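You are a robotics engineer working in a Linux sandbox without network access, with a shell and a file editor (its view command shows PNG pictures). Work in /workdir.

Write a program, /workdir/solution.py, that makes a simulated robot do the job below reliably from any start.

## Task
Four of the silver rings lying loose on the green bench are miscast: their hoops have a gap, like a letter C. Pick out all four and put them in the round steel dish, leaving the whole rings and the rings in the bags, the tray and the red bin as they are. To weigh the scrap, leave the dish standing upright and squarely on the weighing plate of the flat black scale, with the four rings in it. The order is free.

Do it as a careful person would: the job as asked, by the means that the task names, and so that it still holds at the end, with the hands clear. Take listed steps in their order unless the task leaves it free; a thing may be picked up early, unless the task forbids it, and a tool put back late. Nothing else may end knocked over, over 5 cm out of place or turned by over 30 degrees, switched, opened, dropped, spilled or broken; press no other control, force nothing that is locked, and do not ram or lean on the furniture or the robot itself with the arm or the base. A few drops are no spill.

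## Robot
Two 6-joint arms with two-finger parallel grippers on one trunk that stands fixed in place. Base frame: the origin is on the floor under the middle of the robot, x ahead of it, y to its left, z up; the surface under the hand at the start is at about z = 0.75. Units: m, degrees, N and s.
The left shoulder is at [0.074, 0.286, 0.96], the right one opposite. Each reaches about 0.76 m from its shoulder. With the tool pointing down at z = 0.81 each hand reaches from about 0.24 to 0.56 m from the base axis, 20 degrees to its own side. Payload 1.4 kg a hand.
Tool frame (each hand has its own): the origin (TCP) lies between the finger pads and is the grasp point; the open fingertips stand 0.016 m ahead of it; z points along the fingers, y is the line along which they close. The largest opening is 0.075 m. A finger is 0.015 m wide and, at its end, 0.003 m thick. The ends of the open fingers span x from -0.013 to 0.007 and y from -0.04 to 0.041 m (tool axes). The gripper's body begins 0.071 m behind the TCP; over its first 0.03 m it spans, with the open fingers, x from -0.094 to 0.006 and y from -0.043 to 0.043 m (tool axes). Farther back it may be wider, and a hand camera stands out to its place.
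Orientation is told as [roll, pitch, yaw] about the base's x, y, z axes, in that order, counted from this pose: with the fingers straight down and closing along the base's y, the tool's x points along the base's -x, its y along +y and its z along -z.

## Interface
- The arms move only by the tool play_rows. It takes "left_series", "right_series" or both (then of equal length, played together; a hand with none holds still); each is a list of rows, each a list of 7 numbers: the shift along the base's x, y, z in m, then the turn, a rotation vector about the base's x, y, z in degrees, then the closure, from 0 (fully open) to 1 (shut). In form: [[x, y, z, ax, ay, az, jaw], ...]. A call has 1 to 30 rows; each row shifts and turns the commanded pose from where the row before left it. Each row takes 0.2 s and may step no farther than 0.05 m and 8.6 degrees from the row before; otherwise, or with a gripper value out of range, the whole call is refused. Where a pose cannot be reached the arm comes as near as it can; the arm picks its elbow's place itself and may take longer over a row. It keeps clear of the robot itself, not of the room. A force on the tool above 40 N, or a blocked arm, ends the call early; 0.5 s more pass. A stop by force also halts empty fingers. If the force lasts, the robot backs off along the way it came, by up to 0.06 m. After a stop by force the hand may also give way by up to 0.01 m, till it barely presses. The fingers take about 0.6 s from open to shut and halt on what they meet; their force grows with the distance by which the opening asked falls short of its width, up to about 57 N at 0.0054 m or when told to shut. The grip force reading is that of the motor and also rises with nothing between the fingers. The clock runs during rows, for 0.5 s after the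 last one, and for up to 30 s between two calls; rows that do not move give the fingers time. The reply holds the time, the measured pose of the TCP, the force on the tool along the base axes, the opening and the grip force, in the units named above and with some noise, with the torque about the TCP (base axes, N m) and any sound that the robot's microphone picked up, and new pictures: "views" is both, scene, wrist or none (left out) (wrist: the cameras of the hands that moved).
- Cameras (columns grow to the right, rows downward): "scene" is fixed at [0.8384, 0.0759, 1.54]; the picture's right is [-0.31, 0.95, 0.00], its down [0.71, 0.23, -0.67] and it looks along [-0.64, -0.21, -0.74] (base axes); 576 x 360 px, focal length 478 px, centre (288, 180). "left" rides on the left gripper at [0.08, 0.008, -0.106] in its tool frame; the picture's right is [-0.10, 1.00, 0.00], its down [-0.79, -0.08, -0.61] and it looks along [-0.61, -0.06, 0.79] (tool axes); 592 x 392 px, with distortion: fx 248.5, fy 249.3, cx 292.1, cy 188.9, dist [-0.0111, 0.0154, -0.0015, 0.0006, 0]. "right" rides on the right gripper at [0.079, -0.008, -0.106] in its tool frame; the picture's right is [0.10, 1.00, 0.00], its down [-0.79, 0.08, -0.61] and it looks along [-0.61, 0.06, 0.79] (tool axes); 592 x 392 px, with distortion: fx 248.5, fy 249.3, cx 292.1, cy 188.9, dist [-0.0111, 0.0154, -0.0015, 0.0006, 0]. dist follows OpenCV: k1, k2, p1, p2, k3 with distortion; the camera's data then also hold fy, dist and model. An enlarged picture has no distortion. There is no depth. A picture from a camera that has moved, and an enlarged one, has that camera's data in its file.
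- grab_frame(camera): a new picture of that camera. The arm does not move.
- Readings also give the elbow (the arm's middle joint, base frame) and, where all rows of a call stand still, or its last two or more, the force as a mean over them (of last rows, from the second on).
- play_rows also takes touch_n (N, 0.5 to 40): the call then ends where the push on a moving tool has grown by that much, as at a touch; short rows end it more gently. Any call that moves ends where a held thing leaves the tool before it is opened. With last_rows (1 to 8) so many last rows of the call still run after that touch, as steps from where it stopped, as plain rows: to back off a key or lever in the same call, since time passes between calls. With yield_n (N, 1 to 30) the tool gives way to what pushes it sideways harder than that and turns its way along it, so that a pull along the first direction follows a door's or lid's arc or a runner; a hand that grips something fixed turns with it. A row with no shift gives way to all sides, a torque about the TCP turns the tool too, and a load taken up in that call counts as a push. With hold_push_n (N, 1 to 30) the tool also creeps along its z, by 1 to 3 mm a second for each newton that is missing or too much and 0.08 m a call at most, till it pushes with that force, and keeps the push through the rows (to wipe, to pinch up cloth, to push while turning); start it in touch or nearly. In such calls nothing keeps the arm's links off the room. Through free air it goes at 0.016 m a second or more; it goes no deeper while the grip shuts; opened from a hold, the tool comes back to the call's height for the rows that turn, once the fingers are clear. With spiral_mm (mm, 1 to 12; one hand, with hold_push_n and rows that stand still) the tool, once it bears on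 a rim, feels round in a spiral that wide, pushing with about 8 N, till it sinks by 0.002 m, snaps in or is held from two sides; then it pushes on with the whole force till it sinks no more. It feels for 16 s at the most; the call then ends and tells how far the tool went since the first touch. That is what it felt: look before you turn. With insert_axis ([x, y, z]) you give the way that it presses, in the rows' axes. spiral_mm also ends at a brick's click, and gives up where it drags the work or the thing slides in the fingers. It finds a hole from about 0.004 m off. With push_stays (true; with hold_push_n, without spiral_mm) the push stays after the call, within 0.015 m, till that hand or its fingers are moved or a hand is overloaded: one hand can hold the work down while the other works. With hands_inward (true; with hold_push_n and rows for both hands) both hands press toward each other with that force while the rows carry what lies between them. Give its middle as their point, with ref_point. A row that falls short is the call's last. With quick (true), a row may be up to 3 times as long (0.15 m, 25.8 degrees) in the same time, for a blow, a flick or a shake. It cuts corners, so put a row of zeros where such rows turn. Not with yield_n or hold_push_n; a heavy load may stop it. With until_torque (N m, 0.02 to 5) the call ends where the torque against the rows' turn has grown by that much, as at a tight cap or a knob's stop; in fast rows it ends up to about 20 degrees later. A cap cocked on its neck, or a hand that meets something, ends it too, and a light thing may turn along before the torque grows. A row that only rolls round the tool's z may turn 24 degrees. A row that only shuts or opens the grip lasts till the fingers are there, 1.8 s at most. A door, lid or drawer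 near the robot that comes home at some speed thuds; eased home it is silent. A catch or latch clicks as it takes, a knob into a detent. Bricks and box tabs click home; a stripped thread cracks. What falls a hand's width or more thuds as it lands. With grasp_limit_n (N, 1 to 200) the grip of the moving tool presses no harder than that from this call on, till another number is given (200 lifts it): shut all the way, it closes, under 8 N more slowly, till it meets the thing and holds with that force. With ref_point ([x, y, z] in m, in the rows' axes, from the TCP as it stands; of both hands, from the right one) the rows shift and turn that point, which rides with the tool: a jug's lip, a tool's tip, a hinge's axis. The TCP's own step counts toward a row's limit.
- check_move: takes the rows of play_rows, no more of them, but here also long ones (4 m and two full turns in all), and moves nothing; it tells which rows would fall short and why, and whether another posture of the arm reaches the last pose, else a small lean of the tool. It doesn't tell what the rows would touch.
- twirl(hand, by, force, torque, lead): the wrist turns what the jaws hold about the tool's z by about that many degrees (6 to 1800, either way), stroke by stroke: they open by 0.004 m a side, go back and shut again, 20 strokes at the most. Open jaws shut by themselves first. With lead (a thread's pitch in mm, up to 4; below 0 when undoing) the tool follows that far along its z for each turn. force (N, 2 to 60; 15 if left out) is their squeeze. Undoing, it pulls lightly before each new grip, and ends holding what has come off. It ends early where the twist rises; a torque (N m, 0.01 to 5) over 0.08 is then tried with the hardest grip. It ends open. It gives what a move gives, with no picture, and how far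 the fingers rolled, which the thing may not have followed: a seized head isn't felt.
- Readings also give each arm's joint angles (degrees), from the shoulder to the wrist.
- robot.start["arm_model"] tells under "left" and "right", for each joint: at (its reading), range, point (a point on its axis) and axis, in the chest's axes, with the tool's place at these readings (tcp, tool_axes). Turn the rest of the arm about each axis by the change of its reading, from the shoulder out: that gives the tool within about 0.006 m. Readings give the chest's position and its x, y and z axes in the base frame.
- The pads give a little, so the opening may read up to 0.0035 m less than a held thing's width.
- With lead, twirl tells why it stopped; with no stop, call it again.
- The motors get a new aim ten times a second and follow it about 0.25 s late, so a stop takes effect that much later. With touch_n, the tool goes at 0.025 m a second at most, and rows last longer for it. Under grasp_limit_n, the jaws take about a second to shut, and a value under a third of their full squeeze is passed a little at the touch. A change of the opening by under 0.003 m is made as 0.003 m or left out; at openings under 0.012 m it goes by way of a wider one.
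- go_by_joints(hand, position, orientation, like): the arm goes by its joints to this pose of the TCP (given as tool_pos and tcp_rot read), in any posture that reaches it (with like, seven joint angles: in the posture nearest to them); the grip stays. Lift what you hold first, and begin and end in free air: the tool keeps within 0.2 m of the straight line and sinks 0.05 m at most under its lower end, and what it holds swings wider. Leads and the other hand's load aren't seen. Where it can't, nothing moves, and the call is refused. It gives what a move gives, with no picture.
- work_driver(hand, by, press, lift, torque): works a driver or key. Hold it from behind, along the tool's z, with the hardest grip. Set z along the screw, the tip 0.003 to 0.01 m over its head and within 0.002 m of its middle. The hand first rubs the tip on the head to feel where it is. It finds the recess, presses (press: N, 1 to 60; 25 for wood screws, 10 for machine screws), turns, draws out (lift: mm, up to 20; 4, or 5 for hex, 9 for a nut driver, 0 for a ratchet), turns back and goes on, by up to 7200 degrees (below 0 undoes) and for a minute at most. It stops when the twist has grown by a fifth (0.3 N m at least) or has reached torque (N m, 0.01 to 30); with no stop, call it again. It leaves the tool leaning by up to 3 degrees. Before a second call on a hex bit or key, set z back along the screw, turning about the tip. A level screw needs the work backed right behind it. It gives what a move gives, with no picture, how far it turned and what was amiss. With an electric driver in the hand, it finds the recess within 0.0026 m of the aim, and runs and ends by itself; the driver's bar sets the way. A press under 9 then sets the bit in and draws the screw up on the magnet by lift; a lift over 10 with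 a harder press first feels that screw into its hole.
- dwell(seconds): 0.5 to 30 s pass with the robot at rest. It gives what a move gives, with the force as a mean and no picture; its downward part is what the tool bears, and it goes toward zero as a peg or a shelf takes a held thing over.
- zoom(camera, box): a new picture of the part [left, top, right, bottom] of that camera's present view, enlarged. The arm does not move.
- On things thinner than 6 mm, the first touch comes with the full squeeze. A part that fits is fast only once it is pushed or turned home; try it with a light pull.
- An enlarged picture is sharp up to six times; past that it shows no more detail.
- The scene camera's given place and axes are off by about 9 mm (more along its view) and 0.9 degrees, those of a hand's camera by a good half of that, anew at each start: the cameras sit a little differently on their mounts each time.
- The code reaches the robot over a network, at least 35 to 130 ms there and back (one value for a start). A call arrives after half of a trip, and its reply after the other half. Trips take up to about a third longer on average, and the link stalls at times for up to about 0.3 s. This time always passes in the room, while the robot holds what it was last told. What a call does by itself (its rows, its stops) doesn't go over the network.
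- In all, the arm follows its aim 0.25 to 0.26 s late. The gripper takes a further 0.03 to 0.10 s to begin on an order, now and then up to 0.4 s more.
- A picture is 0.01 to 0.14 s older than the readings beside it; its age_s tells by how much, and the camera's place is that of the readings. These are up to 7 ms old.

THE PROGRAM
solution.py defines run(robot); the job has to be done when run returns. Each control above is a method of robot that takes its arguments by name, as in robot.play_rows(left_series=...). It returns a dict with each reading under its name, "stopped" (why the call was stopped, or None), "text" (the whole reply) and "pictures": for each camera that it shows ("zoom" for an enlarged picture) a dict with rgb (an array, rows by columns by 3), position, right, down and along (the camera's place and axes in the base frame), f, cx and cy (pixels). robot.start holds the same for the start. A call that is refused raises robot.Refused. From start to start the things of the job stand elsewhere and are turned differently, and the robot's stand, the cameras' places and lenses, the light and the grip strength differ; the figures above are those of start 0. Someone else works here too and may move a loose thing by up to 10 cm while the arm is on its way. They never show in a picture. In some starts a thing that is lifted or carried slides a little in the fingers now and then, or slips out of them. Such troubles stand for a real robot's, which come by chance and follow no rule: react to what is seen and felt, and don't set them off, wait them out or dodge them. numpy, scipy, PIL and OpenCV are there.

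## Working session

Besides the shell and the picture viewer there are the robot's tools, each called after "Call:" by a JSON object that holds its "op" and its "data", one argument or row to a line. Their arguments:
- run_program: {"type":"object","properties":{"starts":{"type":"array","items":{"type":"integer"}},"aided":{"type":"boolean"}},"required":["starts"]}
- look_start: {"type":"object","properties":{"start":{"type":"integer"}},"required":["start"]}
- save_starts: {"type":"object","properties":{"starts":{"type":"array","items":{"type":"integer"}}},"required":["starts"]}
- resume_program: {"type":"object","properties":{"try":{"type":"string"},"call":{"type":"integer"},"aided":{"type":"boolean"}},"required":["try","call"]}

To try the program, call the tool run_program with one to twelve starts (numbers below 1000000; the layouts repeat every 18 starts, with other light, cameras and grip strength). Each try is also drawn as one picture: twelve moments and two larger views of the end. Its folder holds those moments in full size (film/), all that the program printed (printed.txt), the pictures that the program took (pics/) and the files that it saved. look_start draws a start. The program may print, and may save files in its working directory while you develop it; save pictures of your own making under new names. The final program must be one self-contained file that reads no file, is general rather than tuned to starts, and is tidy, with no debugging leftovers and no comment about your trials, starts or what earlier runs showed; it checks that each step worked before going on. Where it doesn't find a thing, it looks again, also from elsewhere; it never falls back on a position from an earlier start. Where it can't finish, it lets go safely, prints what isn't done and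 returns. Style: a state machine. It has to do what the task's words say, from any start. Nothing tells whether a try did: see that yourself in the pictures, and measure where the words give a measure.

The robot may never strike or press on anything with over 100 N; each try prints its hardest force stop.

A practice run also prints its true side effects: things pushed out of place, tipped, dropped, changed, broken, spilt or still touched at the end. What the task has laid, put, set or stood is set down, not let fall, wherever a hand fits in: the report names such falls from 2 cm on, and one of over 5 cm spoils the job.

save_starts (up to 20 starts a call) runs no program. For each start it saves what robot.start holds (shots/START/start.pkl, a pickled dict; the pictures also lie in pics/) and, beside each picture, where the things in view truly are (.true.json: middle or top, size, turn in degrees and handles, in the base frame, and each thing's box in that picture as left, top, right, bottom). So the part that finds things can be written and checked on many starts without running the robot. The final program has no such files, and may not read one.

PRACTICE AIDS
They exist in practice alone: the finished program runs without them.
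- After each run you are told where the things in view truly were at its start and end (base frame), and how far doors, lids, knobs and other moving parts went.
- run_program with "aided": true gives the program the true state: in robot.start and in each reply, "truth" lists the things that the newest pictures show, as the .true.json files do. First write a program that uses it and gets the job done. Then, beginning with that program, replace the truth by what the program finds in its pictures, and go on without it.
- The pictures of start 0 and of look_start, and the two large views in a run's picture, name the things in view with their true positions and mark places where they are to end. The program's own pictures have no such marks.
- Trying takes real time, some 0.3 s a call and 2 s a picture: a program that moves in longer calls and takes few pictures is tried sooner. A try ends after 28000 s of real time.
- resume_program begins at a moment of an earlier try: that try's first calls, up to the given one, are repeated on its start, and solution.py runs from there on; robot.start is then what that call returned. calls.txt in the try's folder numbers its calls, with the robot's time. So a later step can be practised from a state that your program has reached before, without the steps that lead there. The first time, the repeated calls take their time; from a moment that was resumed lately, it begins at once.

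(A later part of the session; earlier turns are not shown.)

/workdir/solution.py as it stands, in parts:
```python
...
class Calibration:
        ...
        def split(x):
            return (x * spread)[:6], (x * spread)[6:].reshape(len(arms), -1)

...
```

Call:
{"op": "run_program", "data": {
  "starts": [600,601,602,603,604,605,606,607,608],
  "aided": false
}}

```text
start 600: the program ran to its end; ended at 378 s after 161 calls; force stops 0; side effects: none; picture: runs/036_start600/film.png
truly, at the start (base frame, m): miscast open ring middle [0.309, -0.054, 0.754], turned -111.0 degrees; steel weighing dish middle [0.459, -0.175, 0.771], turned -74.0 degrees; miscast open ring middle [0.271, -0.18, 0.754], turned 4.0 degrees; miscast open ring middle [0.268, 0.094, 0.754], turned 9.0 degrees; miscast open ring middle [0.266, 0.023, 0.754], turned 119.0 degrees; bench scale pan top [0.412, 0.13, 0.768], turned 90.0 degrees; slim ring middle [0.34, -0.249, 0.752], turned 90.0 degrees; bench scale middle [0.43, 0.13, 0.759], turned 90.0 degrees; bench scale tare button middle [0.516, 0.185, 0.769], slid to -0.0 (shut 0.0, open 0.002); small signet ring middle [0.518, -0.383, 0.755], turned -38.0 degrees; faceted band ring middle [0.514, 0.261, 0.759], turned -20.0 degrees; slim ring middle [0.536, -0.369, 0.756], turned -109.0 degrees; small signet ring middle [0.586, 0.076, 0.753], turned -45.0 degrees; small signet ring middle [0.548, -0.365, 0.753], turned 124.0 degrees; slim ring middle [0.506, -0.411, 0.752], turned 112.0 degrees; small signet ring middle [0.547, -0.373, 0.762], turned -27.0 degrees
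truly, at the end (base frame, m): miscast open ring middle [0.422, 0.153, 0.786], turned -132.0 degrees; steel weighing dish middle [0.41, 0.127, 0.789], turned -39.0 degrees; miscast open ring middle [0.432, 0.116, 0.786], turned 81.0 degrees; miscast open ring middle [0.387, 0.147, 0.786], turned -111.0 degrees; miscast open ring middle [0.397, 0.101, 0.786], turned 111.0 degrees; bench scale pan top [0.412, 0.13, 0.768], turned 90.0 degrees; inspection lamp plug middle [0.187, 0.57, 0.812], turned 90.0 degrees; slim ring middle [0.34, -0.249, 0.752], turned 90.0 degrees; inspection lamp cord middle [0.3, 0.546, 0.754]; ring sizing stick middle [0.44, 0.53, 0.851], turned 90.0 degrees; faceted band ring middle [0.498, 0.309, 0.757], turned -83.0 degrees; faceted band ring middle [0.508, 0.358, 0.761], turned 4.0 degrees; faceted band ring middle [0.501, 0.371, 0.753], turned 24.0 degrees; faceted band ring middle [0.507, 0.34, 0.759], turned -65.0 degrees; faceted band ring middle [0.504, 0.34, 0.753], turned -109.0 degrees; faceted band ring middle [0.515, 0.381, 0.759], turned -39.0 degrees
truly, parts that move: bench scale tare button slides from 0 (shut) to 2 (open) mm: -0 at the start, -0 to -0 on the way, -0 at the end
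grip_dish: the dish is not where it was

start 601: the program ran to its end; ended at 414 s after 194 calls; force stops 0; side effects: none; picture: runs/036_start601/film.png
truly, at the start (base frame, m): miscast open ring middle [0.446, -0.125, 0.754], turned 126.0 degrees; steel weighing dish middle [0.558, -0.014, 0.771], turned -177.0 degrees; miscast open ring middle [0.45, -0.058, 0.754], turned 144.0 degrees; miscast open ring middle [0.44, 0.066, 0.754], turned -121.0 degrees; miscast open ring middle [0.235, 0.074, 0.754], turned 57.0 degrees; bench scale pan top [0.512, 0.18, 0.768], turned 90.0 degrees; slim ring middle [0.44, -0.199, 0.752], turned 90.0 degrees; bench scale middle [0.53, 0.18, 0.759], turned 90.0 degrees; bench scale tare button middle [0.616, 0.235, 0.769], slid to -0.0 (shut 0.0, open 0.002); faceted band ring middle [0.614, 0.311, 0.759], turned -20.0 degrees; faceted band ring middle [0.599, 0.359, 0.757], turned -83.0 degrees; faceted band ring middle [0.607, 0.352, 0.756], turned -31.0 degrees; faceted band ring middle [0.621, 0.347, 0.767], turned -58.0 degrees; faceted band ring middle [0.623, 0.341, 0.763], turned 12.0 degrees; small signet ring middle [0.618, -0.333, 0.755], turned -38.0 degrees; faceted band ring middle [0.632, 0.33, 0.759], turned -42.0 degrees
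truly, at the end (base frame, m): miscast open ring middle [0.511, 0.21, 0.786], turned 180.0 degrees; steel weighing dish middle [0.509, 0.179, 0.789], turned -135.0 degrees; miscast open ring middle [0.48, 0.19, 0.786], turned 27.0 degrees; miscast open ring middle [0.547, 0.175, 0.786], turned -135.0 degrees; miscast open ring middle [0.493, 0.157, 0.786], turned 47.0 degrees; bench scale pan top [0.512, 0.18, 0.768], turned 90.0 degrees; inspection lamp plug middle [0.287, 0.62, 0.812], turned 90.0 degrees; slim ring middle [0.44, -0.199, 0.752], turned 90.0 degrees; inspection lamp cord middle [0.4, 0.595, 0.754]; domed ring middle [0.288, -0.674, 0.758], turned 90.0 degrees; small signet ring middle [0.382, -0.674, 0.757], turned 90.0 degrees; domed ring middle [0.247, -0.698, 0.758], turned -133.0 degrees; bench scale middle [0.53, 0.18, 0.759], turned 90.0 degrees; ring sizing stick middle [0.54, 0.58, 0.851], turned 90.0 degrees; faceted band ring middle [0.599, 0.359, 0.757], turned -83.0 degrees; slim ring middle [0.606, -0.361, 0.752], turned 112.0 degrees
truly, parts that move: bench scale tare button slides from 0 (shut) to 2 (open) mm: -0 at the start, -0 to -0 on the way, -0 at the end

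start 602: the program ran to its end; ended at 402 s after 183 calls; force stops 0; side effects: none; picture: runs/036_start602/film.png
truly, at the start (base frame, m): miscast open ring middle [0.306, -0.029, 0.754], turned 5.0 degrees; steel weighing dish middle [0.528, -0.098, 0.771], turned 23.0 degrees; miscast open ring middle [0.287, -0.107, 0.754], turned 111.0 degrees; miscast open ring middle [0.383, -0.015, 0.754], turned -157.0 degrees; miscast open ring middle [0.249, 0.03, 0.754], turned -45.0 degrees; bench scale pan top [0.462, 0.13, 0.768], turned 90.0 degrees; slim ring middle [0.39, -0.249, 0.752], turned 90.0 degrees; bench scale middle [0.48, 0.13, 0.759], turned 90.0 degrees; bench scale tare button middle [0.566, 0.185, 0.769], slid to -0.0 (shut 0.0, open 0.002); faceted band ring middle [0.564, 0.261, 0.759], turned -20.0 degrees; faceted band ring middle [0.548, 0.309, 0.757], turned -83.0 degrees; faceted band ring middle [0.557, 0.302, 0.756], turned -31.0 degrees; faceted band ring middle [0.571, 0.297, 0.767], turned -58.0 degrees; faceted band ring middle [0.573, 0.291, 0.763], turned 12.0 degrees; faceted band ring middle [0.582, 0.28, 0.759], turned -42.0 degrees; faceted band ring middle [0.573, 0.305, 0.767], turned 132.0 degrees
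truly, at the end (base frame, m): miscast open ring middle [0.478, 0.101, 0.786], turned 105.0 degrees; steel weighing dish middle [0.46, 0.129, 0.789], turned 37.0 degrees; miscast open ring middle [0.447, 0.154, 0.786], turned 137.0 degrees; miscast open ring middle [0.49, 0.151, 0.786], turned -128.0 degrees; miscast open ring middle [0.439, 0.113, 0.786], turned -43.0 degrees; bench scale pan top [0.462, 0.13, 0.768], turned 90.0 degrees; slim ring middle [0.39, -0.249, 0.752], turned 90.0 degrees; inspection lamp cord middle [0.35, 0.546, 0.754]; ring sizing stick middle [0.49, 0.53, 0.851], turned 90.0 degrees; faceted band ring middle [0.548, 0.309, 0.757], turned -83.0 degrees; slim ring middle [0.556, -0.411, 0.752], turned 112.0 degrees; faceted band ring middle [0.551, 0.371, 0.753], turned 24.0 degrees; faceted band ring middle [0.558, 0.358, 0.761], turned 4.0 degrees; faceted band ring middle [0.557, 0.34, 0.759], turned -65.0 degrees; faceted band ring middle [0.554, 0.34, 0.753], turned -109.0 degrees; small signet ring middle [0.568, -0.383, 0.755], turned -38.0 degrees
truly, parts that move: bench scale tare button slides from 0 (shut) to 2 (open) mm: -0 at the start, -0 to -0 on the way, -0 at the end; upper lamp arm turns from -35 (shut) to 25 (open) degrees: -0 at the start, -0 to -0 on the way, -0 at the end; lower lamp arm turns from -25 (shut) to 15 (open) degrees: -0 at the start, -0 to -0 on the way, -0 at the end
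grip_dish: the dish is not where it was

start 603: the program ran to its end; ended at 351 s after 145 calls; force stops 0; side effects: none; picture: runs/036_start603/film.png
truly, at the start (base frame, m): miscast open ring middle [0.244, -0.016, 0.754], turned 155.0 degrees; steel weighing dish middle [0.526, -0.148, 0.771], turned -133.0 degrees; miscast open ring middle [0.336, -0.056, 0.754], turned 122.0 degrees; miscast open ring middle [0.284, -0.01, 0.754], turned 157.0 degrees; miscast open ring middle [0.288, 0.072, 0.754], turned 175.0 degrees; bench scale pan top [0.462, 0.18, 0.768], turned 90.0 degrees; slim ring middle [0.39, -0.199, 0.752], turned 90.0 degrees; bench scale middle [0.48, 0.18, 0.759], turned 90.0 degrees; bench scale tare button middle [0.566, 0.235, 0.769], slid to -0.0 (shut 0.0, open 0.002); faceted band ring middle [0.564, 0.311, 0.759], turned -20.0 degrees; faceted band ring middle [0.548, 0.359, 0.757], turned -83.0 degrees; faceted band ring middle [0.557, 0.352, 0.756], turned -31.0 degrees; faceted band ring middle [0.571, 0.347, 0.767], turned -58.0 degrees; faceted band ring middle [0.573, 0.341, 0.763], turned 12.0 degrees; small signet ring middle [0.568, -0.333, 0.755], turned -38.0 degrees; small signet ring middle [0.636, 0.126, 0.753], turned -45.0 degrees
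truly, at the end (base frame, m): miscast open ring middle [0.449, 0.164, 0.786], turned -176.0 degrees; steel weighing dish middle [0.462, 0.181, 0.789], turned -99.0 degrees; miscast open ring middle [0.481, 0.209, 0.786], turned -128.0 degrees; miscast open ring middle [0.447, 0.201, 0.786], turned -168.0 degrees; miscast open ring middle [0.502, 0.175, 0.786], turned -140.0 degrees; bench scale pan top [0.462, 0.18, 0.768], turned 90.0 degrees; inspection lamp plug middle [0.237, 0.62, 0.812], turned 90.0 degrees; slim ring middle [0.39, -0.199, 0.752], turned 90.0 degrees; inspection lamp cord middle [0.35, 0.596, 0.754]; bench scale middle [0.48, 0.18, 0.759], turned 90.0 degrees; domed ring middle [0.238, -0.674, 0.758], turned 90.0 degrees; ring sizing stick middle [0.49, 0.58, 0.851], turned 90.0 degrees; slim ring middle [0.556, -0.361, 0.752], turned 112.0 degrees; faceted band ring middle [0.557, 0.39, 0.759], turned -65.0 degrees; faceted band ring middle [0.554, 0.39, 0.753], turned -109.0 degrees; faceted band ring middle [0.557, 0.408, 0.761], turned 4.0 degrees
truly, parts that move: bench scale tare button slides from 0 (shut) to 2 (open) mm: -0 at the start, -0 to -0 on the way, -0 at the end

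start 604: the program ran to its end; ended at 358 s after 145 calls; force stops 0; side effects: none; picture: runs/036_start604/film.png
truly, at the start (base frame, m): miscast open ring middle [0.306, -0.094, 0.754], turned 9.0 degrees; steel weighing dish middle [0.492, -0.065, 0.771], turned -8.0 degrees; miscast open ring middle [0.356, -0.115, 0.754], turned -44.0 degrees; miscast open ring middle [0.304, -0.038, 0.754], turned -144.0 degrees; miscast open ring middle [0.308, 0.009, 0.754], turned 148.0 degrees; bench scale pan top [0.462, 0.18, 0.768], turned 90.0 degrees; slim ring middle [0.39, -0.199, 0.752], turned 90.0 degrees; bench scale middle [0.48, 0.18, 0.759], turned 90.0 degrees; small signet ring middle [0.568, -0.333, 0.755], turned -38.0 degrees; bench scale tare button middle [0.566, 0.235, 0.769], slid to -0.0 (shut 0.0, open 0.002); slim ring middle [0.556, -0.361, 0.752], turned 112.0 degrees; slim ring middle [0.586, -0.319, 0.756], turned -109.0 degrees; small signet ring middle [0.598, -0.315, 0.753], turned 124.0 degrees; small signet ring middle [0.597, -0.323, 0.762], turned -27.0 degrees; small signet ring middle [0.583, -0.362, 0.76], turned -111.0 degrees; small signet ring middle [0.593, -0.341, 0.756], turned -161.0 degrees
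truly, at the end (base frame, m): miscast open ring middle [0.444, 0.147, 0.786], turned 50.0 degrees; steel weighing dish middle [0.464, 0.176, 0.789], turned 12.0 degrees; miscast open ring middle [0.492, 0.21, 0.791], turned 106.0 degrees; miscast open ring middle [0.495, 0.164, 0.786], turned -143.0 degrees; miscast open ring middle [0.445, 0.191, 0.786], turned 172.0 degrees; bench scale pan top [0.462, 0.18, 0.768], turned 90.0 degrees; slim ring middle [0.39, -0.199, 0.752], turned 90.0 degrees; inspection lamp cord middle [0.35, 0.595, 0.754]; bench scale middle [0.48, 0.18, 0.759], turned 90.0 degrees; faceted band ring middle [0.549, 0.359, 0.757], turned -83.0 degrees; ring sizing stick middle [0.49, 0.58, 0.851], turned 90.0 degrees; domed ring middle [0.238, -0.674, 0.758], turned 90.0 degrees; slim ring middle [0.556, -0.361, 0.752], turned 112.0 degrees; small signet ring middle [0.558, -0.403, 0.753], turned 109.0 degrees; faceted band ring middle [0.557, 0.39, 0.759], turned -65.0 degrees; faceted band ring middle [0.557, 0.352, 0.756], turned -31.0 degrees
truly, parts that move: bench scale tare button slides from 0 (shut) to 2 (open) mm: -0 at the start, -0 to -0 on the way, -0 at the end

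start 605: the program ran to its end; ended at 314 s after 142 calls; force stops 0; side effects: none; picture: runs/036_start605/film.png
truly, at the start (base frame, m): miscast open ring middle [0.39, -0.038, 0.754], turned 53.0 degrees; steel weighing dish middle [0.482, -0.179, 0.771], turned -176.0 degrees; miscast open ring middle [0.326, -0.057, 0.754], turned 38.0 degrees; miscast open ring middle [0.246, 0.025, 0.754], turned 60.0 degrees; miscast open ring middle [0.28, -0.047, 0.754], turned -140.0 degrees; bench scale pan top [0.462, 0.13, 0.768], turned 90.0 degrees; slim ring middle [0.39, -0.249, 0.752], turned 90.0 degrees; bench scale middle [0.48, 0.13, 0.759], turned 90.0 degrees; bench scale tare button middle [0.566, 0.185, 0.769], slid to -0.0 (shut 0.0, open 0.002); faceted band ring middle [0.564, 0.261, 0.759], turned -20.0 degrees; faceted band ring middle [0.549, 0.309, 0.757], turned -83.0 degrees; small signet ring middle [0.568, -0.383, 0.755], turned -38.0 degrees; faceted band ring middle [0.557, 0.302, 0.756], turned -31.0 degrees; faceted band ring middle [0.571, 0.297, 0.767], turned -58.0 degrees; slim ring middle [0.586, -0.369, 0.756], turned -109.0 degrees; faceted band ring middle [0.573, 0.291, 0.763], turned 12.0 degrees
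truly, at the end (base frame, m): miscast open ring middle [0.462, 0.156, 0.786], turned 138.0 degrees; steel weighing dish middle [0.46, 0.126, 0.789], turned -145.0 degrees; miscast open ring middle [0.487, 0.122, 0.786], turned 48.0 degrees; miscast open ring middle [0.462, 0.1, 0.786], turned 129.0 degrees; miscast open ring middle [0.44, 0.129, 0.786], turned 164.0 degrees; bench scale pan top [0.462, 0.13, 0.768], turned 90.0 degrees; slim ring middle [0.39, -0.249, 0.752], turned 90.0 degrees; inspection lamp cord middle [0.35, 0.545, 0.754]; ring sizing stick middle [0.49, 0.53, 0.851], turned 90.0 degrees; slim ring middle [0.556, -0.411, 0.752], turned 112.0 degrees; faceted band ring middle [0.549, 0.309, 0.757], turned -83.0 degrees; faceted band ring middle [0.551, 0.371, 0.753], turned 24.0 degrees; faceted band ring middle [0.558, 0.357, 0.761], turned 4.0 degrees; faceted band ring middle [0.557, 0.34, 0.759], turned -65.0 degrees; faceted band ring middle [0.555, 0.34, 0.753], turned -109.0 degrees; small signet ring middle [0.568, -0.383, 0.755], turned -38.0 degrees
truly, parts that move: bench scale tare button slides from 0 (shut) to 2 (open) mm: -0 at the start, -0 to -0 on the way, -0 at the end; upper lamp arm turns from -35 (shut) to 25 (open) degrees: -0 at the start, -0 to -0 on the way, -0 at the end; lower lamp arm turns from -25 (shut) to 15 (open) degrees: -0 at the start, -0 to -0 on the way, -0 at the end

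start 606: the program ran to its end; ended at 355 s after 158 calls; force stops 0; side effects: none; picture: runs/036_start606/film.png
truly, at the start (base frame, m): miscast open ring middle [0.307, -0.205, 0.754], turned -58.0 degrees; steel weighing dish middle [0.532, -0.147, 0.771], turned 5.0 degrees; miscast open ring middle [0.367, -0.074, 0.754], turned 97.0 degrees; miscast open ring middle [0.398, -0.159, 0.754], turned 79.0 degrees; miscast open ring middle [0.239, -0.097, 0.754], turned 164.0 degrees; bench scale pan top [0.462, 0.08, 0.768], turned 90.0 degrees; slim ring middle [0.39, -0.299, 0.752], turned 90.0 degrees; bench scale middle [0.48, 0.08, 0.759], turned 90.0 degrees; bench scale tare button middle [0.566, 0.135, 0.769], slid to -0.0 (shut 0.0, open 0.002); small signet ring middle [0.568, -0.433, 0.755], turned -38.0 degrees; slim ring middle [0.586, -0.419, 0.756], turned -109.0 degrees; slim ring middle [0.556, -0.461, 0.752], turned 112.0 degrees; small signet ring middle [0.598, -0.415, 0.753], turned 124.0 degrees; faceted band ring middle [0.564, 0.211, 0.759], turned -20.0 degrees; small signet ring middle [0.597, -0.423, 0.762], turned -27.0 degrees; small signet ring middle [0.594, -0.44, 0.756], turned -161.0 degrees
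truly, at the end (base frame, m): miscast open ring middle [0.478, 0.057, 0.786], turned 41.0 degrees; steel weighing dish middle [0.464, 0.082, 0.789], turned 30.0 degrees; miscast open ring middle [0.49, 0.096, 0.786], turned 45.0 degrees; miscast open ring middle [0.451, 0.098, 0.786], turned 43.0 degrees; miscast open ring middle [0.441, 0.08, 0.786], turned 127.0 degrees; bench scale pan top [0.462, 0.08, 0.768], turned 90.0 degrees; slim ring middle [0.39, -0.299, 0.752], turned 90.0 degrees; inspection lamp cord middle [0.35, 0.496, 0.754]; ring sizing stick middle [0.49, 0.48, 0.851], turned 90.0 degrees; faceted band ring middle [0.551, 0.321, 0.753], turned 24.0 degrees; faceted band ring middle [0.558, 0.308, 0.761], turned 4.0 degrees; faceted band ring middle [0.557, 0.29, 0.759], turned -65.0 degrees; faceted band ring middle [0.548, 0.259, 0.757], turned -83.0 degrees; faceted band ring middle [0.554, 0.29, 0.753], turned -109.0 degrees; faceted band ring middle [0.565, 0.331, 0.759], turned -39.0 degrees; faceted band ring middle [0.567, 0.343, 0.753], turned 81.0 degrees
truly, parts that move: bench scale tare button slides from 0 (shut) to 2 (open) mm: -0 at the start, -0 to -0 on the way, -0 at the end; lower lamp arm turns from -25 (shut) to 15 (open) degrees: -0 at the start, -0 to -0 on the way, -0 at the end; upper lamp arm turns from -35 (shut) to 25 (open) degrees: -0 at the start, -0 to -0 on the way, -0 at the end

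start 607: the program ran to its end; ended at 380 s after 170 calls; force stops 0; side effects: none; picture: runs/036_start607/film.png
truly, at the start (base frame, m): miscast open ring middle [0.359, -0.075, 0.754], turned 16.0 degrees; steel weighing dish middle [0.503, -0.063, 0.771], turned -179.0 degrees; miscast open ring middle [0.225, -0.078, 0.754], turned 63.0 degrees; miscast open ring middle [0.221, -0.03, 0.754], turned 45.0 degrees; miscast open ring middle [0.277, 0.027, 0.754], turned -45.0 degrees; bench scale pan top [0.412, 0.13, 0.768], turned 90.0 degrees; bench scale middle [0.43, 0.13, 0.759], turned 90.0 degrees; bench scale tare button middle [0.516, 0.185, 0.769], slid to -0.0 (shut 0.0, open 0.002); slim ring middle [0.34, -0.249, 0.752], turned 90.0 degrees; faceted band ring middle [0.514, 0.261, 0.759], turned -20.0 degrees; faceted band ring middle [0.499, 0.309, 0.757], turned -83.0 degrees; faceted band ring middle [0.521, 0.297, 0.767], turned -58.0 degrees; faceted band ring middle [0.507, 0.302, 0.756], turned -31.0 degrees; faceted band ring middle [0.523, 0.291, 0.763], turned 12.0 degrees; faceted band ring middle [0.523, 0.305, 0.767], turned 132.0 degrees; faceted band ring middle [0.532, 0.28, 0.759], turned -42.0 degrees
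truly, at the end (base frame, m): miscast open ring middle [0.442, 0.105, 0.786], turned 112.0 degrees; steel weighing dish middle [0.411, 0.132, 0.789], turned -155.0 degrees; miscast open ring middle [0.385, 0.141, 0.786], turned -48.0 degrees; miscast open ring middle [0.413, 0.092, 0.786], turned 133.0 degrees; miscast open ring middle [0.442, 0.147, 0.786], turned -44.0 degrees; bench scale pan top [0.412, 0.13, 0.768], turned 90.0 degrees; inspection lamp plug middle [0.187, 0.57, 0.812], turned 90.0 degrees; slim ring middle [0.34, -0.249, 0.752], turned 90.0 degrees; inspection lamp cord middle [0.3, 0.545, 0.754]; ring sizing stick middle [0.44, 0.53, 0.851], turned 90.0 degrees; faceted band ring middle [0.499, 0.309, 0.757], turned -83.0 degrees; faceted band ring middle [0.508, 0.357, 0.761], turned 4.0 degrees; faceted band ring middle [0.501, 0.371, 0.753], turned 24.0 degrees; faceted band ring middle [0.507, 0.34, 0.759], turned -65.0 degrees; faceted band ring middle [0.505, 0.34, 0.753], turned -109.0 degrees; faceted band ring middle [0.515, 0.381, 0.759], turned -39.0 degrees
truly, parts that move: bench scale tare button slides from 0 (shut) to 2 (open) mm: -0 at the start, -0 to -0 on the way, -0 at the end

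start 608: the program ran to its end; ended at 338 s after 145 calls; force stops 0; side effects: none; picture: runs/036_start608/film.png
truly, at the start (base frame, m): miscast open ring middle [0.401, 0.017, 0.754], turned 6.0 degrees; steel weighing dish middle [0.592, -0.081, 0.771], turned 3.0 degrees; miscast open ring middle [0.301, 0.032, 0.754], turned 57.0 degrees; miscast open ring middle [0.389, -0.12, 0.754], turned 179.0 degrees; miscast open ring middle [0.377, -0.027, 0.754], turned -13.0 degrees; bench scale pan top [0.512, 0.13, 0.768], turned 90.0 degrees; inspection lamp plug middle [0.287, 0.57, 0.812], turned 90.0 degrees; inspection lamp cord middle [0.4, 0.546, 0.754]; slim ring middle [0.44, -0.249, 0.752], turned 90.0 degrees; lower lamp arm middle [0.315, 0.754, 0.973], turned to -0.0 degrees (shut -25.0, open 15.0); ring sizing stick middle [0.54, 0.53, 0.851], turned 90.0 degrees; lamp swivel middle [0.34, 0.74, 0.797], turned to -0.0 degrees (shut -120.0, open 150.0); inspection lamp switch middle [0.388, 0.714, 0.775], slid to -0.0 (shut 0.0, open 0.002); lamp shade middle [0.546, 0.63, 1.136], turned to -0.0 degrees (shut -15.0, open 100.0); inspection lamp middle [0.34, 0.74, 0.76], turned 90.0 degrees; bench scale middle [0.53, 0.13, 0.759], turned 90.0 degrees
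truly, at the end (base frame, m): miscast open ring middle [0.543, 0.13, 0.786], turned 23.0 degrees; steel weighing dish middle [0.513, 0.13, 0.789], turned 26.0 degrees; miscast open ring middle [0.493, 0.119, 0.786], turned 43.0 degrees; miscast open ring middle [0.522, 0.164, 0.786], turned -133.0 degrees; miscast open ring middle [0.53, 0.104, 0.786], turned 73.0 degrees; bench scale pan top [0.512, 0.13, 0.768], turned 90.0 degrees; inspection lamp plug middle [0.287, 0.57, 0.812], turned 90.0 degrees; slim ring middle [0.44, -0.249, 0.752], turned 90.0 degrees; inspection lamp cord middle [0.4, 0.546, 0.754]; ring sizing stick middle [0.54, 0.53, 0.851], turned 90.0 degrees; lower lamp arm middle [0.315, 0.754, 0.973], turned to -0.0 degrees (shut -25.0, open 15.0); faceted band ring middle [0.598, 0.309, 0.757], turned -83.0 degrees; faceted band ring middle [0.601, 0.371, 0.753], turned 24.0 degrees; faceted band ring middle [0.608, 0.358, 0.761], turned 4.0 degrees; bench scale middle [0.53, 0.13, 0.759], turned 90.0 degrees; domed ring middle [0.288, -0.724, 0.758], turned 90.0 degrees
truly, parts that move: lower lamp arm turns from -25 (shut) to 15 (open) degrees: -0 at the start, -0 to -0 on the way, -0 at the end; lamp swivel turns from -120 (shut) to 150 (open) degrees: -0 at the start, -0 to -0 on the way, -0 at the end; inspection lamp switch slides from 0 (shut) to 2 (open) mm: -0 at the start, -0 to -0 on the way, -0 at the end; lamp shade turns from -15 (shut) to 100 (open) degrees: -0 at the start, -0 to -0 on the way, -0 at the end; bench scale tare button slides from 0 (shut) to 2 (open) mm: -0 at the start, -0 to -0 on the way, -0 at the end; upper lamp arm turns from -35 (shut) to 25 (open) degrees: -0 at the start, -0 to -0 on the way, -0 at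 the end
```

Call:
{"op": "run_program", "data": {
  "starts": [609,610,611,612,613,614,615,616,617],
  "aided": false
}}

```text
start 609: the program ran to its end; ended at 330 s after 146 calls; force stops 0; side effects: none; picture: runs/037_start609/film.png
truly, at the start (base frame, m): miscast open ring middle [0.394, -0.152, 0.754], turned -34.0 degrees; steel weighing dish middle [0.528, -0.163, 0.771], turned -88.0 degrees; miscast open ring middle [0.301, -0.1, 0.754], turned -137.0 degrees; miscast open ring middle [0.373, 0.103, 0.754], turned 28.0 degrees; miscast open ring middle [0.288, -0.062, 0.754], turned -64.0 degrees; bench scale pan top [0.512, 0.13, 0.768], turned 90.0 degrees; slim ring middle [0.44, -0.249, 0.752], turned 90.0 degrees; bench scale middle [0.53, 0.13, 0.759], turned 90.0 degrees; bench scale tare button middle [0.616, 0.185, 0.769], slid to -0.0 (shut 0.0, open 0.002)
truly, at the end (base frame, m): miscast open ring middle [0.54, 0.147, 0.786], turned 44.0 degrees; steel weighing dish middle [0.514, 0.131, 0.789], turned -59.0 degrees; miscast open ring middle [0.53, 0.108, 0.786], turned -73.0 degrees; miscast open ring middle [0.493, 0.153, 0.786], turned 38.0 degrees; miscast open ring middle [0.492, 0.117, 0.786], turned -133.0 degrees; bench scale pan top [0.512, 0.13, 0.768], turned 90.0 degrees; slim ring middle [0.44, -0.249, 0.752], turned 90.0 degrees; inspection lamp cord middle [0.4, 0.545, 0.754]; ring sizing stick middle [0.54, 0.53, 0.851], turned 90.0 degrees; slim ring middle [0.606, -0.411, 0.752], turned 112.0 degrees; domed ring middle [0.288, -0.724, 0.758], turned 90.0 degrees; faceted band ring middle [0.599, 0.309, 0.757], turned -83.0 degrees; faceted band ring middle [0.601, 0.371, 0.753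], turned 24.0 degrees; small signet ring middle [0.608, -0.453, 0.753], turned 109.0 degrees; faceted band ring middle [0.608, 0.357, 0.761], turned 4.0 degrees; small signet ring middle [0.618, -0.383, 0.755], turned -38.0 degrees
truly, parts that move: bench scale tare button slides from 0 (shut) to 2 (open) mm: -0 at the start, -0 to -0 on the way, -0 at the end; lower lamp arm turns from -25 (shut) to 15 (open) degrees: -0 at the start, -0 to -0 on the way, -0 at the end; upper lamp arm turns from -35 (shut) to 25 (open) degrees: -0 at the start, -0 to -0 on the way, -0 at the end

start 610: the program ran to its end; ended at 404 s after 180 calls; force stops 0; side effects: none; picture: runs/037_start610/film.png
truly, at the start (base frame, m): miscast open ring middle [0.389, -0.016, 0.754], turned -98.0 degrees; steel weighing dish middle [0.53, -0.063, 0.771], turned 155.0 degrees; miscast open ring middle [0.208, 0.051, 0.754], turned -16.0 degrees; miscast open ring middle [0.319, -0.038, 0.754], turned 145.0 degrees; miscast open ring middle [0.325, 0.096, 0.754], turned -4.0 degrees; bench scale pan top [0.462, 0.18, 0.768], turned 90.0 degrees; slim ring middle [0.39, -0.199, 0.752], turned 90.0 degrees; bench scale middle [0.48, 0.18, 0.759], turned 90.0 degrees; bench scale tare button middle [0.566, 0.235, 0.769], slid to -0.0 (shut 0.0, open 0.002); faceted band ring middle [0.564, 0.311, 0.759], turned -20.0 degrees; small signet ring middle [0.568, -0.333, 0.755], turned -38.0 degrees; faceted band ring middle [0.548, 0.359, 0.757], turned -83.0 degrees; small signet ring middle [0.636, 0.126, 0.753], turned -45.0 degrees; slim ring middle [0.586, -0.319, 0.756], turned -109.0 degrees; faceted band ring middle [0.557, 0.352, 0.756], turned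 -31.0 degrees; faceted band ring middle [0.571, 0.347, 0.767], turned -58.0 degrees
truly, at the end (base frame, m): miscast open ring middle [0.487, 0.196, 0.786], turned -123.0 degrees; steel weighing dish middle [0.461, 0.179, 0.789], turned 169.0 degrees; miscast open ring middle [0.45, 0.157, 0.786], turned 50.0 degrees; miscast open ring middle [0.447, 0.2, 0.786], turned -158.0 degrees; miscast open ring middle [0.486, 0.161, 0.786], turned 75.0 degrees; bench scale pan top [0.462, 0.18, 0.768], turned 90.0 degrees; slim ring middle [0.39, -0.199, 0.752], turned 90.0 degrees; inspection lamp cord middle [0.35, 0.596, 0.754]; bench scale middle [0.48, 0.18, 0.759], turned 90.0 degrees; domed ring middle [0.238, -0.674, 0.758], turned 90.0 degrees; faceted band ring middle [0.548, 0.359, 0.757], turned -83.0 degrees; ring sizing stick middle [0.49, 0.58, 0.851], turned 90.0 degrees; slim ring middle [0.556, -0.361, 0.752], turned 112.0 degrees; faceted band ring middle [0.557, 0.39, 0.759], turned -65.0 degrees; small signet ring middle [0.558, -0.403, 0.753], turned 109.0 degrees; faceted band ring middle [0.557, 0.352, 0.756], turned -31.0 degrees
truly, parts that move: bench scale tare button slides from 0 (shut) to 2 (open) mm: -0 at the start, -0 to -0 on the way, -0 at the end
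grip_dish: the dish is not where it was

start 611: the program ran to its end; ended at 333 s after 149 calls; force stops 0; side effects: none; picture: runs/037_start611/film.png
truly, at the start (base frame, m): miscast open ring middle [0.235, -0.11, 0.754], turned 169.0 degrees; steel weighing dish middle [0.526, -0.166, 0.771], turned 58.0 degrees; miscast open ring middle [0.383, -0.083, 0.754], turned -156.0 degrees; miscast open ring middle [0.301, 0.007, 0.754], turned 77.0 degrees; miscast open ring middle [0.323, -0.075, 0.754], turned 65.0 degrees; bench scale pan top [0.462, 0.13, 0.768], turned 90.0 degrees; slim ring middle [0.39, -0.249, 0.752], turned 90.0 degrees; bench scale middle [0.48, 0.13, 0.759], turned 90.0 degrees; small signet ring middle [0.568, -0.383, 0.755], turned -38.0 degrees; slim ring middle [0.556, -0.411, 0.752], turned 112.0 degrees; slim ring middle [0.586, -0.369, 0.756], turned -109.0 degrees; small signet ring middle [0.598, -0.365, 0.753], turned 124.0 degrees; small signet ring middle [0.597, -0.373, 0.762], turned -27.0 degrees; small signet ring middle [0.593, -0.391, 0.756], turned -161.0 degrees; bench scale tare button middle [0.566, 0.185, 0.769], slid to -0.0 (shut 0.0, open 0.002); small signet ring middle [0.584, -0.407, 0.763], turned -82.0 degrees
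truly, at the end (base frame, m): miscast open ring middle [0.45, 0.107, 0.786], turned -135.0 degrees; steel weighing dish middle [0.461, 0.128, 0.789], turned 88.0 degrees; miscast open ring middle [0.461, 0.156, 0.786], turned 137.0 degrees; miscast open ring middle [0.431, 0.141, 0.786], turned -11.0 degrees; miscast open ring middle [0.488, 0.133, 0.786], turned 140.0 degrees; bench scale pan top [0.462, 0.13, 0.768], turned 90.0 degrees; inspection lamp plug middle [0.237, 0.57, 0.812], turned 90.0 degrees; slim ring middle [0.39, -0.249, 0.752], turned 90.0 degrees; inspection lamp cord middle [0.35, 0.545, 0.754]; ring sizing stick middle [0.49, 0.53, 0.851], turned 90.0 degrees; upper lamp arm middle [0.402, 0.681, 1.137], turned to -0.0 degrees (shut -35.0, open 25.0); faceted band ring middle [0.549, 0.309, 0.757], turned -83.0 degrees; lower lamp arm middle [0.265, 0.753, 0.973], turned to -0.0 degrees (shut -25.0, open 15.0); faceted band ring middle [0.551, 0.371, 0.753], turned 24.0 degrees; faceted band ring middle [0.558, 0.357, 0.761], turned 4.0 degrees; slim ring middle [0.556, -0.411, 0.752], turned 112.0 degrees
truly, parts that move: bench scale tare button slides from 0 (shut) to 2 (open) mm: -0 at the start, -0 to -0 on the way, -0 at the end; upper lamp arm turns from -35 (shut) to 25 (open) degrees: -0 at the start, -0 to -0 on the way, -0 at the end; lower lamp arm turns from -25 (shut) to 15 (open) degrees: -0 at the start, -0 to -0 on the way, -0 at the end; lamp shade turns from -15 (shut) to 100 (open) degrees: -0 at the start, -0 to -0 on the way, -0 at the end

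start 612: the program ran to its end; ended at 315 s after 143 calls; force stops 0; side effects: none; picture: runs/037_start612/film.png
truly, at the start (base frame, m): miscast open ring middle [0.192, -0.124, 0.754], turned 10.0 degrees; steel weighing dish middle [0.458, -0.232, 0.771], turned -57.0 degrees; miscast open ring middle [0.306, -0.158, 0.754], turned 73.0 degrees; miscast open ring middle [0.328, -0.062, 0.754], turned -152.0 degrees; miscast open ring middle [0.194, 0.093, 0.754], turned -27.0 degrees; bench scale pan top [0.412, 0.08, 0.768], turned 90.0 degrees; slim ring middle [0.34, -0.299, 0.752], turned 90.0 degrees; bench scale middle [0.43, 0.08, 0.759], turned 90.0 degrees; bench scale tare button middle [0.516, 0.135, 0.769], slid to -0.0 (shut 0.0, open 0.002); small signet ring middle [0.518, -0.433, 0.755], turned -38.0 degrees; slim ring middle [0.536, -0.419, 0.756], turned -109.0 degrees; small signet ring middle [0.548, -0.415, 0.753], turned 124.0 degrees; small signet ring middle [0.547, -0.423, 0.762], turned -27.0 degrees; slim ring middle [0.506, -0.461, 0.752], turned 112.0 degrees; domed ring middle [0.573, -0.401, 0.758], turned 106.0 degrees; small signet ring middle [0.558, -0.423, 0.756], turned 107.0 degrees
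truly, at the end (base frame, m): miscast open ring middle [0.383, 0.064, 0.786], turned -50.0 degrees; steel weighing dish middle [0.408, 0.079, 0.789], turned -18.0 degrees; miscast open ring middle [0.41, 0.114, 0.786], turned 140.0 degrees; miscast open ring middle [0.444, 0.082, 0.786], turned -78.0 degrees; miscast open ring middle [0.417, 0.052, 0.786], turned 47.0 degrees; bench scale pan top [0.412, 0.08, 0.768], turned 90.0 degrees; inspection lamp plug middle [0.187, 0.52, 0.812], turned 90.0 degrees; slim ring middle [0.34, -0.299, 0.752], turned 90.0 degrees; inspection lamp cord middle [0.3, 0.495, 0.754]; ring sizing stick middle [0.44, 0.48, 0.851], turned 90.0 degrees; faceted band ring middle [0.501, 0.321, 0.753], turned 24.0 degrees; faceted band ring middle [0.508, 0.307, 0.761], turned 4.0 degrees; faceted band ring middle [0.515, 0.331, 0.759], turned -39.0 degrees; faceted band ring middle [0.507, 0.29, 0.759], turned -65.0 degrees; faceted band ring middle [0.505, 0.29, 0.753], turned -109.0 degrees; faceted band ring middle [0.499, 0.259, 0.757], turned -83.0 degrees
truly, parts that move: bench scale tare button slides from 0 (shut) to 2 (open) mm: -0 at the start, -0 to -0 on the way, -0 at the end; upper lamp arm turns from -35 (shut) to 25 (open) degrees: -0 at the start, -0 to -0 on the way, -0 at the end; lower lamp arm turns from -25 (shut) to 15 (open) degrees: -0 at the start, -0 to -0 on the way, -0 at the end

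start 613: the program ran to its end; ended at 341 s after 149 calls; force stops 0; side effects: none; picture: runs/037_start613/film.png
truly, at the start (base frame, m): miscast open ring middle [0.411, -0.054, 0.754], turned 14.0 degrees; steel weighing dish middle [0.576, -0.117, 0.771], turned -4.0 degrees; miscast open ring middle [0.355, 0.091, 0.754], turned -11.0 degrees; miscast open ring middle [0.388, -0.102, 0.754], turned 154.0 degrees; miscast open ring middle [0.23, 0.073, 0.754], turned 76.0 degrees; bench scale pan top [0.512, 0.13, 0.768], turned 90.0 degrees; slim ring middle [0.44, -0.249, 0.752], turned 90.0 degrees; bench scale middle [0.53, 0.13, 0.759], turned 90.0 degrees; bench scale tare button middle [0.616, 0.185, 0.769], slid to -0.0 (shut 0.0, open 0.002); faceted band ring middle [0.614, 0.261, 0.759], turned -20.0 degrees; faceted band ring middle [0.598, 0.309, 0.757], turned -83.0 degrees; faceted band ring middle [0.607, 0.302, 0.756], turned -31.0 degrees; faceted band ring middle [0.621, 0.297, 0.767], turned -58.0 degrees; faceted band ring middle [0.623, 0.292, 0.763], turned 12.0 degrees; faceted band ring middle [0.623, 0.305, 0.767], turned 132.0 degrees; faceted band ring middle [0.632, 0.28, 0.759], turned -42.0 degrees
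truly, at the end (base frame, m): miscast open ring middle [0.487, 0.143, 0.786], turned 16.0 degrees; steel weighing dish middle [0.515, 0.131, 0.789], turned 22.0 degrees; miscast open ring middle [0.533, 0.109, 0.786], turned 73.0 degrees; miscast open ring middle [0.519, 0.162, 0.786], turned -136.0 degrees; miscast open ring middle [0.486, 0.111, 0.786], turned 39.0 degrees; bench scale pan top [0.512, 0.13, 0.768], turned 90.0 degrees; slim ring middle [0.44, -0.249, 0.752], turned 90.0 degrees; inspection lamp cord middle [0.4, 0.546, 0.754]; ring sizing stick middle [0.54, 0.53, 0.851], turned 90.0 degrees; domed ring middle [0.288, -0.724, 0.758], turned 90.0 degrees; faceted band ring middle [0.598, 0.309, 0.757], turned -83.0 degrees; faceted band ring middle [0.601, 0.371, 0.753], turned 24.0 degrees; faceted band ring middle [0.608, 0.358, 0.761], turned 4.0 degrees; faceted band ring middle [0.607, 0.34, 0.759], turned -65.0 degrees; faceted band ring middle [0.604, 0.34, 0.753], turned -109.0 degrees; bench scale middle [0.53, 0.13, 0.759], turned 90.0 degrees
truly, parts that move: bench scale tare button slides from 0 (shut) to 2 (open) mm: -0 at the start, -0 to -0 on the way, -0 at the end; lower lamp arm turns from -25 (shut) to 15 (open) degrees: -0 at the start, -0 to -0 on the way, -0 at the end; upper lamp arm turns from -35 (shut) to 25 (open) degrees: -0 at the start, -0 to -0 on the way, -0 at the end

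start 614: the program ran to its end; ended at 370 s after 173 calls; force stops 0; side effects: none; picture: runs/037_start614/film.png
truly, at the start (base frame, m): miscast open ring middle [0.365, -0.176, 0.754], turned -20.0 degrees; steel weighing dish middle [0.528, -0.175, 0.771], turned -94.0 degrees; miscast open ring middle [0.379, 0.001, 0.754], turned 177.0 degrees; miscast open ring middle [0.41, -0.089, 0.754], turned -177.0 degrees; miscast open ring middle [0.263, 0.124, 0.754], turned -44.0 degrees; bench scale pan top [0.462, 0.13, 0.768], turned 90.0 degrees; slim ring middle [0.39, -0.249, 0.752], turned 90.0 degrees; bench scale middle [0.48, 0.13, 0.759], turned 90.0 degrees; bench scale tare button middle [0.566, 0.185, 0.769], slid to -0.0 (shut 0.0, open 0.002); faceted band ring middle [0.564, 0.261, 0.759], turned -20.0 degrees; small signet ring middle [0.568, -0.383, 0.755], turned -38.0 degrees; slim ring middle [0.586, -0.369, 0.756], turned -109.0 degrees; slim ring middle [0.556, -0.411, 0.752], turned 112.0 degrees; faceted band ring middle [0.549, 0.309, 0.757], turned -83.0 degrees; faceted band ring middle [0.557, 0.302, 0.756], turned -31.0 degrees; faceted band ring middle [0.571, 0.297, 0.767], turned -58.0 degrees
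truly, at the end (base frame, m): miscast open ring middle [0.443, 0.148, 0.786], turned -46.0 degrees; steel weighing dish middle [0.46, 0.132, 0.789], turned -66.0 degrees; miscast open ring middle [0.486, 0.124, 0.786], turned -112.0 degrees; miscast open ring middle [0.479, 0.164, 0.786], turned -134.0 degrees; miscast open ring middle [0.449, 0.115, 0.786], turned -80.0 degrees; bench scale pan top [0.462, 0.13, 0.768], turned 90.0 degrees; inspection lamp plug middle [0.237, 0.57, 0.812], turned 90.0 degrees; slim ring middle [0.39, -0.249, 0.752], turned 90.0 degrees; inspection lamp cord middle [0.35, 0.545, 0.754]; ring sizing stick middle [0.49, 0.53, 0.851], turned 90.0 degrees; upper lamp arm middle [0.402, 0.681, 1.137], turned to -0.0 degrees (shut -35.0, open 25.0); faceted band ring middle [0.549, 0.309, 0.757], turned -83.0 degrees; faceted band ring middle [0.551, 0.371, 0.753], turned 24.0 degrees; faceted band ring middle [0.558, 0.357, 0.761], turned 4.0 degrees; faceted band ring middle [0.557, 0.34, 0.759], turned -65.0 degrees; faceted band ring middle [0.555, 0.34, 0.753], turned -109.0 degrees
truly, parts that move: bench scale tare button slides from 0 (shut) to 2 (open) mm: -0 at the start, -0 to -0 on the way, -0 at the end; upper lamp arm turns from -35 (shut) to 25 (open) degrees: -0 at the start, -0 to -0 on the way, -0 at the end

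start 615: the program ran to its end; ended at 313 s after 147 calls; force stops 0; side effects: none; picture: runs/037_start615/film.png
truly, at the start (base frame, m): miscast open ring middle [0.316, -0.164, 0.754], turned 126.0 degrees; steel weighing dish middle [0.469, -0.205, 0.771], turned 150.0 degrees; miscast open ring middle [0.216, -0.045, 0.754], turned 92.0 degrees; miscast open ring middle [0.286, 0.108, 0.754], turned -84.0 degrees; miscast open ring middle [0.198, 0.006, 0.754], turned 108.0 degrees; bench scale pan top [0.412, 0.13, 0.768], turned 90.0 degrees; slim ring middle [0.34, -0.249, 0.752], turned 90.0 degrees; bench scale middle [0.43, 0.13, 0.759], turned 90.0 degrees; small signet ring middle [0.518, -0.383, 0.755], turned -38.0 degrees; bench scale tare button middle [0.516, 0.185, 0.769], slid to -0.0 (shut 0.0, open 0.002); slim ring middle [0.536, -0.369, 0.756], turned -109.0 degrees; small signet ring middle [0.548, -0.365, 0.753], turned 124.0 degrees; slim ring middle [0.506, -0.411, 0.752], turned 112.0 degrees; small signet ring middle [0.547, -0.373, 0.762], turned -27.0 degrees; small signet ring middle [0.558, -0.373, 0.756], turned 107.0 degrees; slim ring middle [0.536, -0.391, 0.752], turned 34.0 degrees
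truly, at the end (base frame, m): miscast open ring middle [0.394, 0.154, 0.786], turned 173.0 degrees; steel weighing dish middle [0.411, 0.128, 0.789], turned -170.0 degrees; miscast open ring middle [0.423, 0.106, 0.786], turned 143.0 degrees; miscast open ring middle [0.421, 0.161, 0.786], turned -76.0 degrees; miscast open ring middle [0.382, 0.123, 0.786], turned 116.0 degrees; bench scale pan top [0.412, 0.13, 0.768], turned 90.0 degrees; slim ring middle [0.34, -0.249, 0.752], turned 90.0 degrees; inspection lamp cord middle [0.3, 0.545, 0.754]; ring sizing stick middle [0.44, 0.53, 0.851], turned 90.0 degrees; faceted band ring middle [0.499, 0.309, 0.757], turned -83.0 degrees; faceted band ring middle [0.508, 0.357, 0.761], turned 4.0 degrees; faceted band ring middle [0.501, 0.371, 0.753], turned 24.0 degrees; faceted band ring middle [0.507, 0.34, 0.759], turned -65.0 degrees; faceted band ring middle [0.505, 0.34, 0.753], turned -109.0 degrees; faceted band ring middle [0.507, 0.302, 0.756], turned -31.0 degrees; faceted band ring middle [0.515, 0.381, 0.759], turned -39.0 degrees
truly, parts that move: bench scale tare button slides from 0 (shut) to 2 (open) mm: -0 at the start, -0 to -0 on the way, -0 at the end

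start 616: the program ran to its end; ended at 331 s after 147 calls; force stops 0; side effects: none; picture: runs/037_start616/film.png
truly, at the start (base frame, m): miscast open ring middle [0.321, -0.037, 0.754], turned 151.0 degrees; steel weighing dish middle [0.465, -0.114, 0.771], turned -160.0 degrees; miscast open ring middle [0.254, -0.217, 0.754], turned 153.0 degrees; miscast open ring middle [0.307, -0.104, 0.754], turned -180.0 degrees; miscast open ring middle [0.205, 0.139, 0.754], turned 129.0 degrees; bench scale pan top [0.412, 0.08, 0.768], turned 90.0 degrees; slim ring middle [0.34, -0.299, 0.752], turned 90.0 degrees; bench scale middle [0.43, 0.08, 0.759], turned 90.0 degrees; bench scale tare button middle [0.516, 0.135, 0.769], slid to -0.0 (shut 0.0, open 0.002); slim ring middle [0.536, -0.419, 0.756], turned -109.0 degrees; small signet ring middle [0.518, -0.433, 0.755], turned -38.0 degrees; small signet ring middle [0.548, -0.415, 0.753], turned 124.0 degrees; faceted band ring middle [0.514, 0.211, 0.759], turned -20.0 degrees; small signet ring middle [0.616, -0.137, 0.753], turned 46.0 degrees; small signet ring middle [0.547, -0.423, 0.762], turned -27.0 degrees; domed ring middle [0.573, -0.401, 0.758], turned 106.0 degrees
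truly, at the end (base frame, m): miscast open ring middle [0.434, 0.091, 0.786], turned 147.0 degrees; steel weighing dish middle [0.411, 0.078, 0.789], turned -139.0 degrees; miscast open ring middle [0.427, 0.056, 0.786], turned -41.0 degrees; miscast open ring middle [0.4, 0.106, 0.786], turned 171.0 degrees; miscast open ring middle [0.387, 0.064, 0.786], turned 115.0 degrees; bench scale pan top [0.412, 0.08, 0.768], turned 90.0 degrees; inspection lamp plug middle [0.187, 0.52, 0.812], turned 90.0 degrees; slim ring middle [0.34, -0.299, 0.752], turned 90.0 degrees; inspection lamp cord middle [0.3, 0.495, 0.754]; ring sizing stick middle [0.44, 0.48, 0.851], turned 90.0 degrees; faceted band ring middle [0.501, 0.321, 0.753], turned 24.0 degrees; faceted band ring middle [0.508, 0.307, 0.761], turned 4.0 degrees; faceted band ring middle [0.507, 0.29, 0.759], turned -65.0 degrees; faceted band ring middle [0.515, 0.331, 0.759], turned -39.0 degrees; faceted band ring middle [0.505, 0.29, 0.753], turned -109.0 degrees; faceted band ring middle [0.499, 0.259, 0.757], turned -83.0 degrees
truly, parts that move: bench scale tare button slides from 0 (shut) to 2 (open) mm: -0 at the start, -0 to -0 on the way, -0 at the end; upper lamp arm turns from -35 (shut) to 25 (open) degrees: -0 at the start, -0 to -0 on the way, -0 at the end; lower lamp arm turns from -25 (shut) to 15 (open) degrees: -0 at the start, -0 to -0 on the way, -0 at the end

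start 617: the program ran to its end; ended at 338 s after 157 calls; force stops 0; side effects: none; picture: runs/037_start617/film.png
truly, at the start (base frame, m): miscast open ring middle [0.422, -0.219, 0.754], turned -60.0 degrees; steel weighing dish middle [0.513, -0.057, 0.771], turned 84.0 degrees; miscast open ring middle [0.274, -0.052, 0.754], turned -51.0 degrees; miscast open ring middle [0.298, 0.045, 0.754], turned 72.0 degrees; miscast open ring middle [0.176, 0.114, 0.754], turned -21.0 degrees; bench scale pan top [0.462, 0.13, 0.768], turned 90.0 degrees; slim ring middle [0.39, -0.249, 0.752], turned 90.0 degrees; bench scale middle [0.48, 0.13, 0.759], turned 90.0 degrees; small signet ring middle [0.568, -0.383, 0.755], turned -38.0 degrees; slim ring middle [0.586, -0.369, 0.756], turned -109.0 degrees; slim ring middle [0.556, -0.411, 0.752], turned 112.0 degrees; small signet ring middle [0.598, -0.365, 0.753], turned 124.0 degrees; small signet ring middle [0.597, -0.373, 0.762], turned -27.0 degrees; small signet ring middle [0.593, -0.391, 0.756], turned -161.0 degrees; small signet ring middle [0.608, -0.373, 0.756], turned 107.0 degrees; domed ring middle [0.623, -0.351, 0.758], turned 106.0 degrees
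truly, at the end (base frame, m): miscast open ring middle [0.451, 0.104, 0.786], turned 67.0 degrees; steel weighing dish middle [0.462, 0.128, 0.789], turned 103.0 degrees; miscast open ring middle [0.479, 0.107, 0.786], turned 49.0 degrees; miscast open ring middle [0.476, 0.151, 0.786], turned 50.0 degrees; miscast open ring middle [0.441, 0.13, 0.786], turned -20.0 degrees; bench scale pan top [0.462, 0.13, 0.768], turned 90.0 degrees; slim ring middle [0.39, -0.249, 0.752], turned 90.0 degrees; inspection lamp cord middle [0.35, 0.545, 0.754]; ring sizing stick middle [0.49, 0.53, 0.851], turned 90.0 degrees; faceted band ring middle [0.549, 0.309, 0.757], turned -83.0 degrees; faceted band ring middle [0.551, 0.371, 0.753], turned 24.0 degrees; faceted band ring middle [0.557, 0.34, 0.759], turned -65.0 degrees; slim ring middle [0.556, -0.411, 0.752], turned 112.0 degrees; faceted band ring middle [0.555, 0.34, 0.753], turned -109.0 degrees; faceted band ring middle [0.557, 0.302, 0.756], turned -31.0 degrees; faceted band ring middle [0.565, 0.381, 0.759], turned -39.0 degrees
truly, parts that move: bench scale tare button slides from 0 (shut) to 2 (open) mm: -0 at the start, -0 to -0 on the way, -0 at the end; lower lamp arm turns from -25 (shut) to 15 (open) degrees: -0 at the start, -0 to -0 on the way, -0 at the end; upper lamp arm turns from -35 (shut) to 25 (open) degrees: -0 at the start, -0 to -0 on the way, -0 at the end
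```

```bash
cd /workdir; python3 - <<'E'
from PIL import Image, ImageDraw
import glob
runs=sorted(glob.glob('runs/03[67]_start6*'))
W=Image.new('RGB',(6*260,3*260))
for i,r in enumerate(runs):
    z=Image.open(sorted(glob.glob(r+'/pics/*_zoom.png'))[-1]);w,h=z.size
    z=z.crop(((w-h)//2,0,(w+h)//2,h)).resize((260,260));ImageDraw.Draw(z).text((4,4),r[-3:],fill='yellow')
    W.paste(z,(260*(i%6),260*(i//6)))
W.save('w/ends.png')
W=Image.new('RGB',(3*500,3*320))
for j,s in enumerate(['036_start600','036_start602','037_start610']):
    sc=sorted(glob.glob(f'runs/{s}/pics/*_scene.png'));rt=sorted(glob.glob(f'runs/{s}/pics/*_right.png'))
    print([p.split('/')[-1] for p in sc[:4]],[p.split('/')[-1] for p in rt[6:10]])
    for i,p in enumerate([sc[2],rt[8],sc[3]]):
        z=Image.open(p).resize((500,320));ImageDraw.Draw(z).text((4,4),s[-3:]+' '+p.split('/')[-1],fill='yellow');W.paste(z,(500*i,320*j))
W.save('w/moved.png')
E
md5sum solution.py runs/037_start617/solution.py
```

```text
['000_scene.png', '004_scene.png', '023_scene.png', '052_scene.png'] ['020_right.png', '027_right.png', '031_right.png', '036_right.png']
['000_scene.png', '004_scene.png', '023_scene.png', '052_scene.png'] ['020_right.png', '027_right.png', '031_right.png', '036_right.png']
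['000_scene.png', '004_scene.png', '023_scene.png', '052_scene.png'] ['020_right.png', '027_right.png', '031_right.png', '036_right.png']
23bdf8e8792f6dc7f2c26e2acbeb341d  solution.py
23bdf8e8792f6dc7f2c26e2acbeb341d  runs/037_start617/solution.py
```

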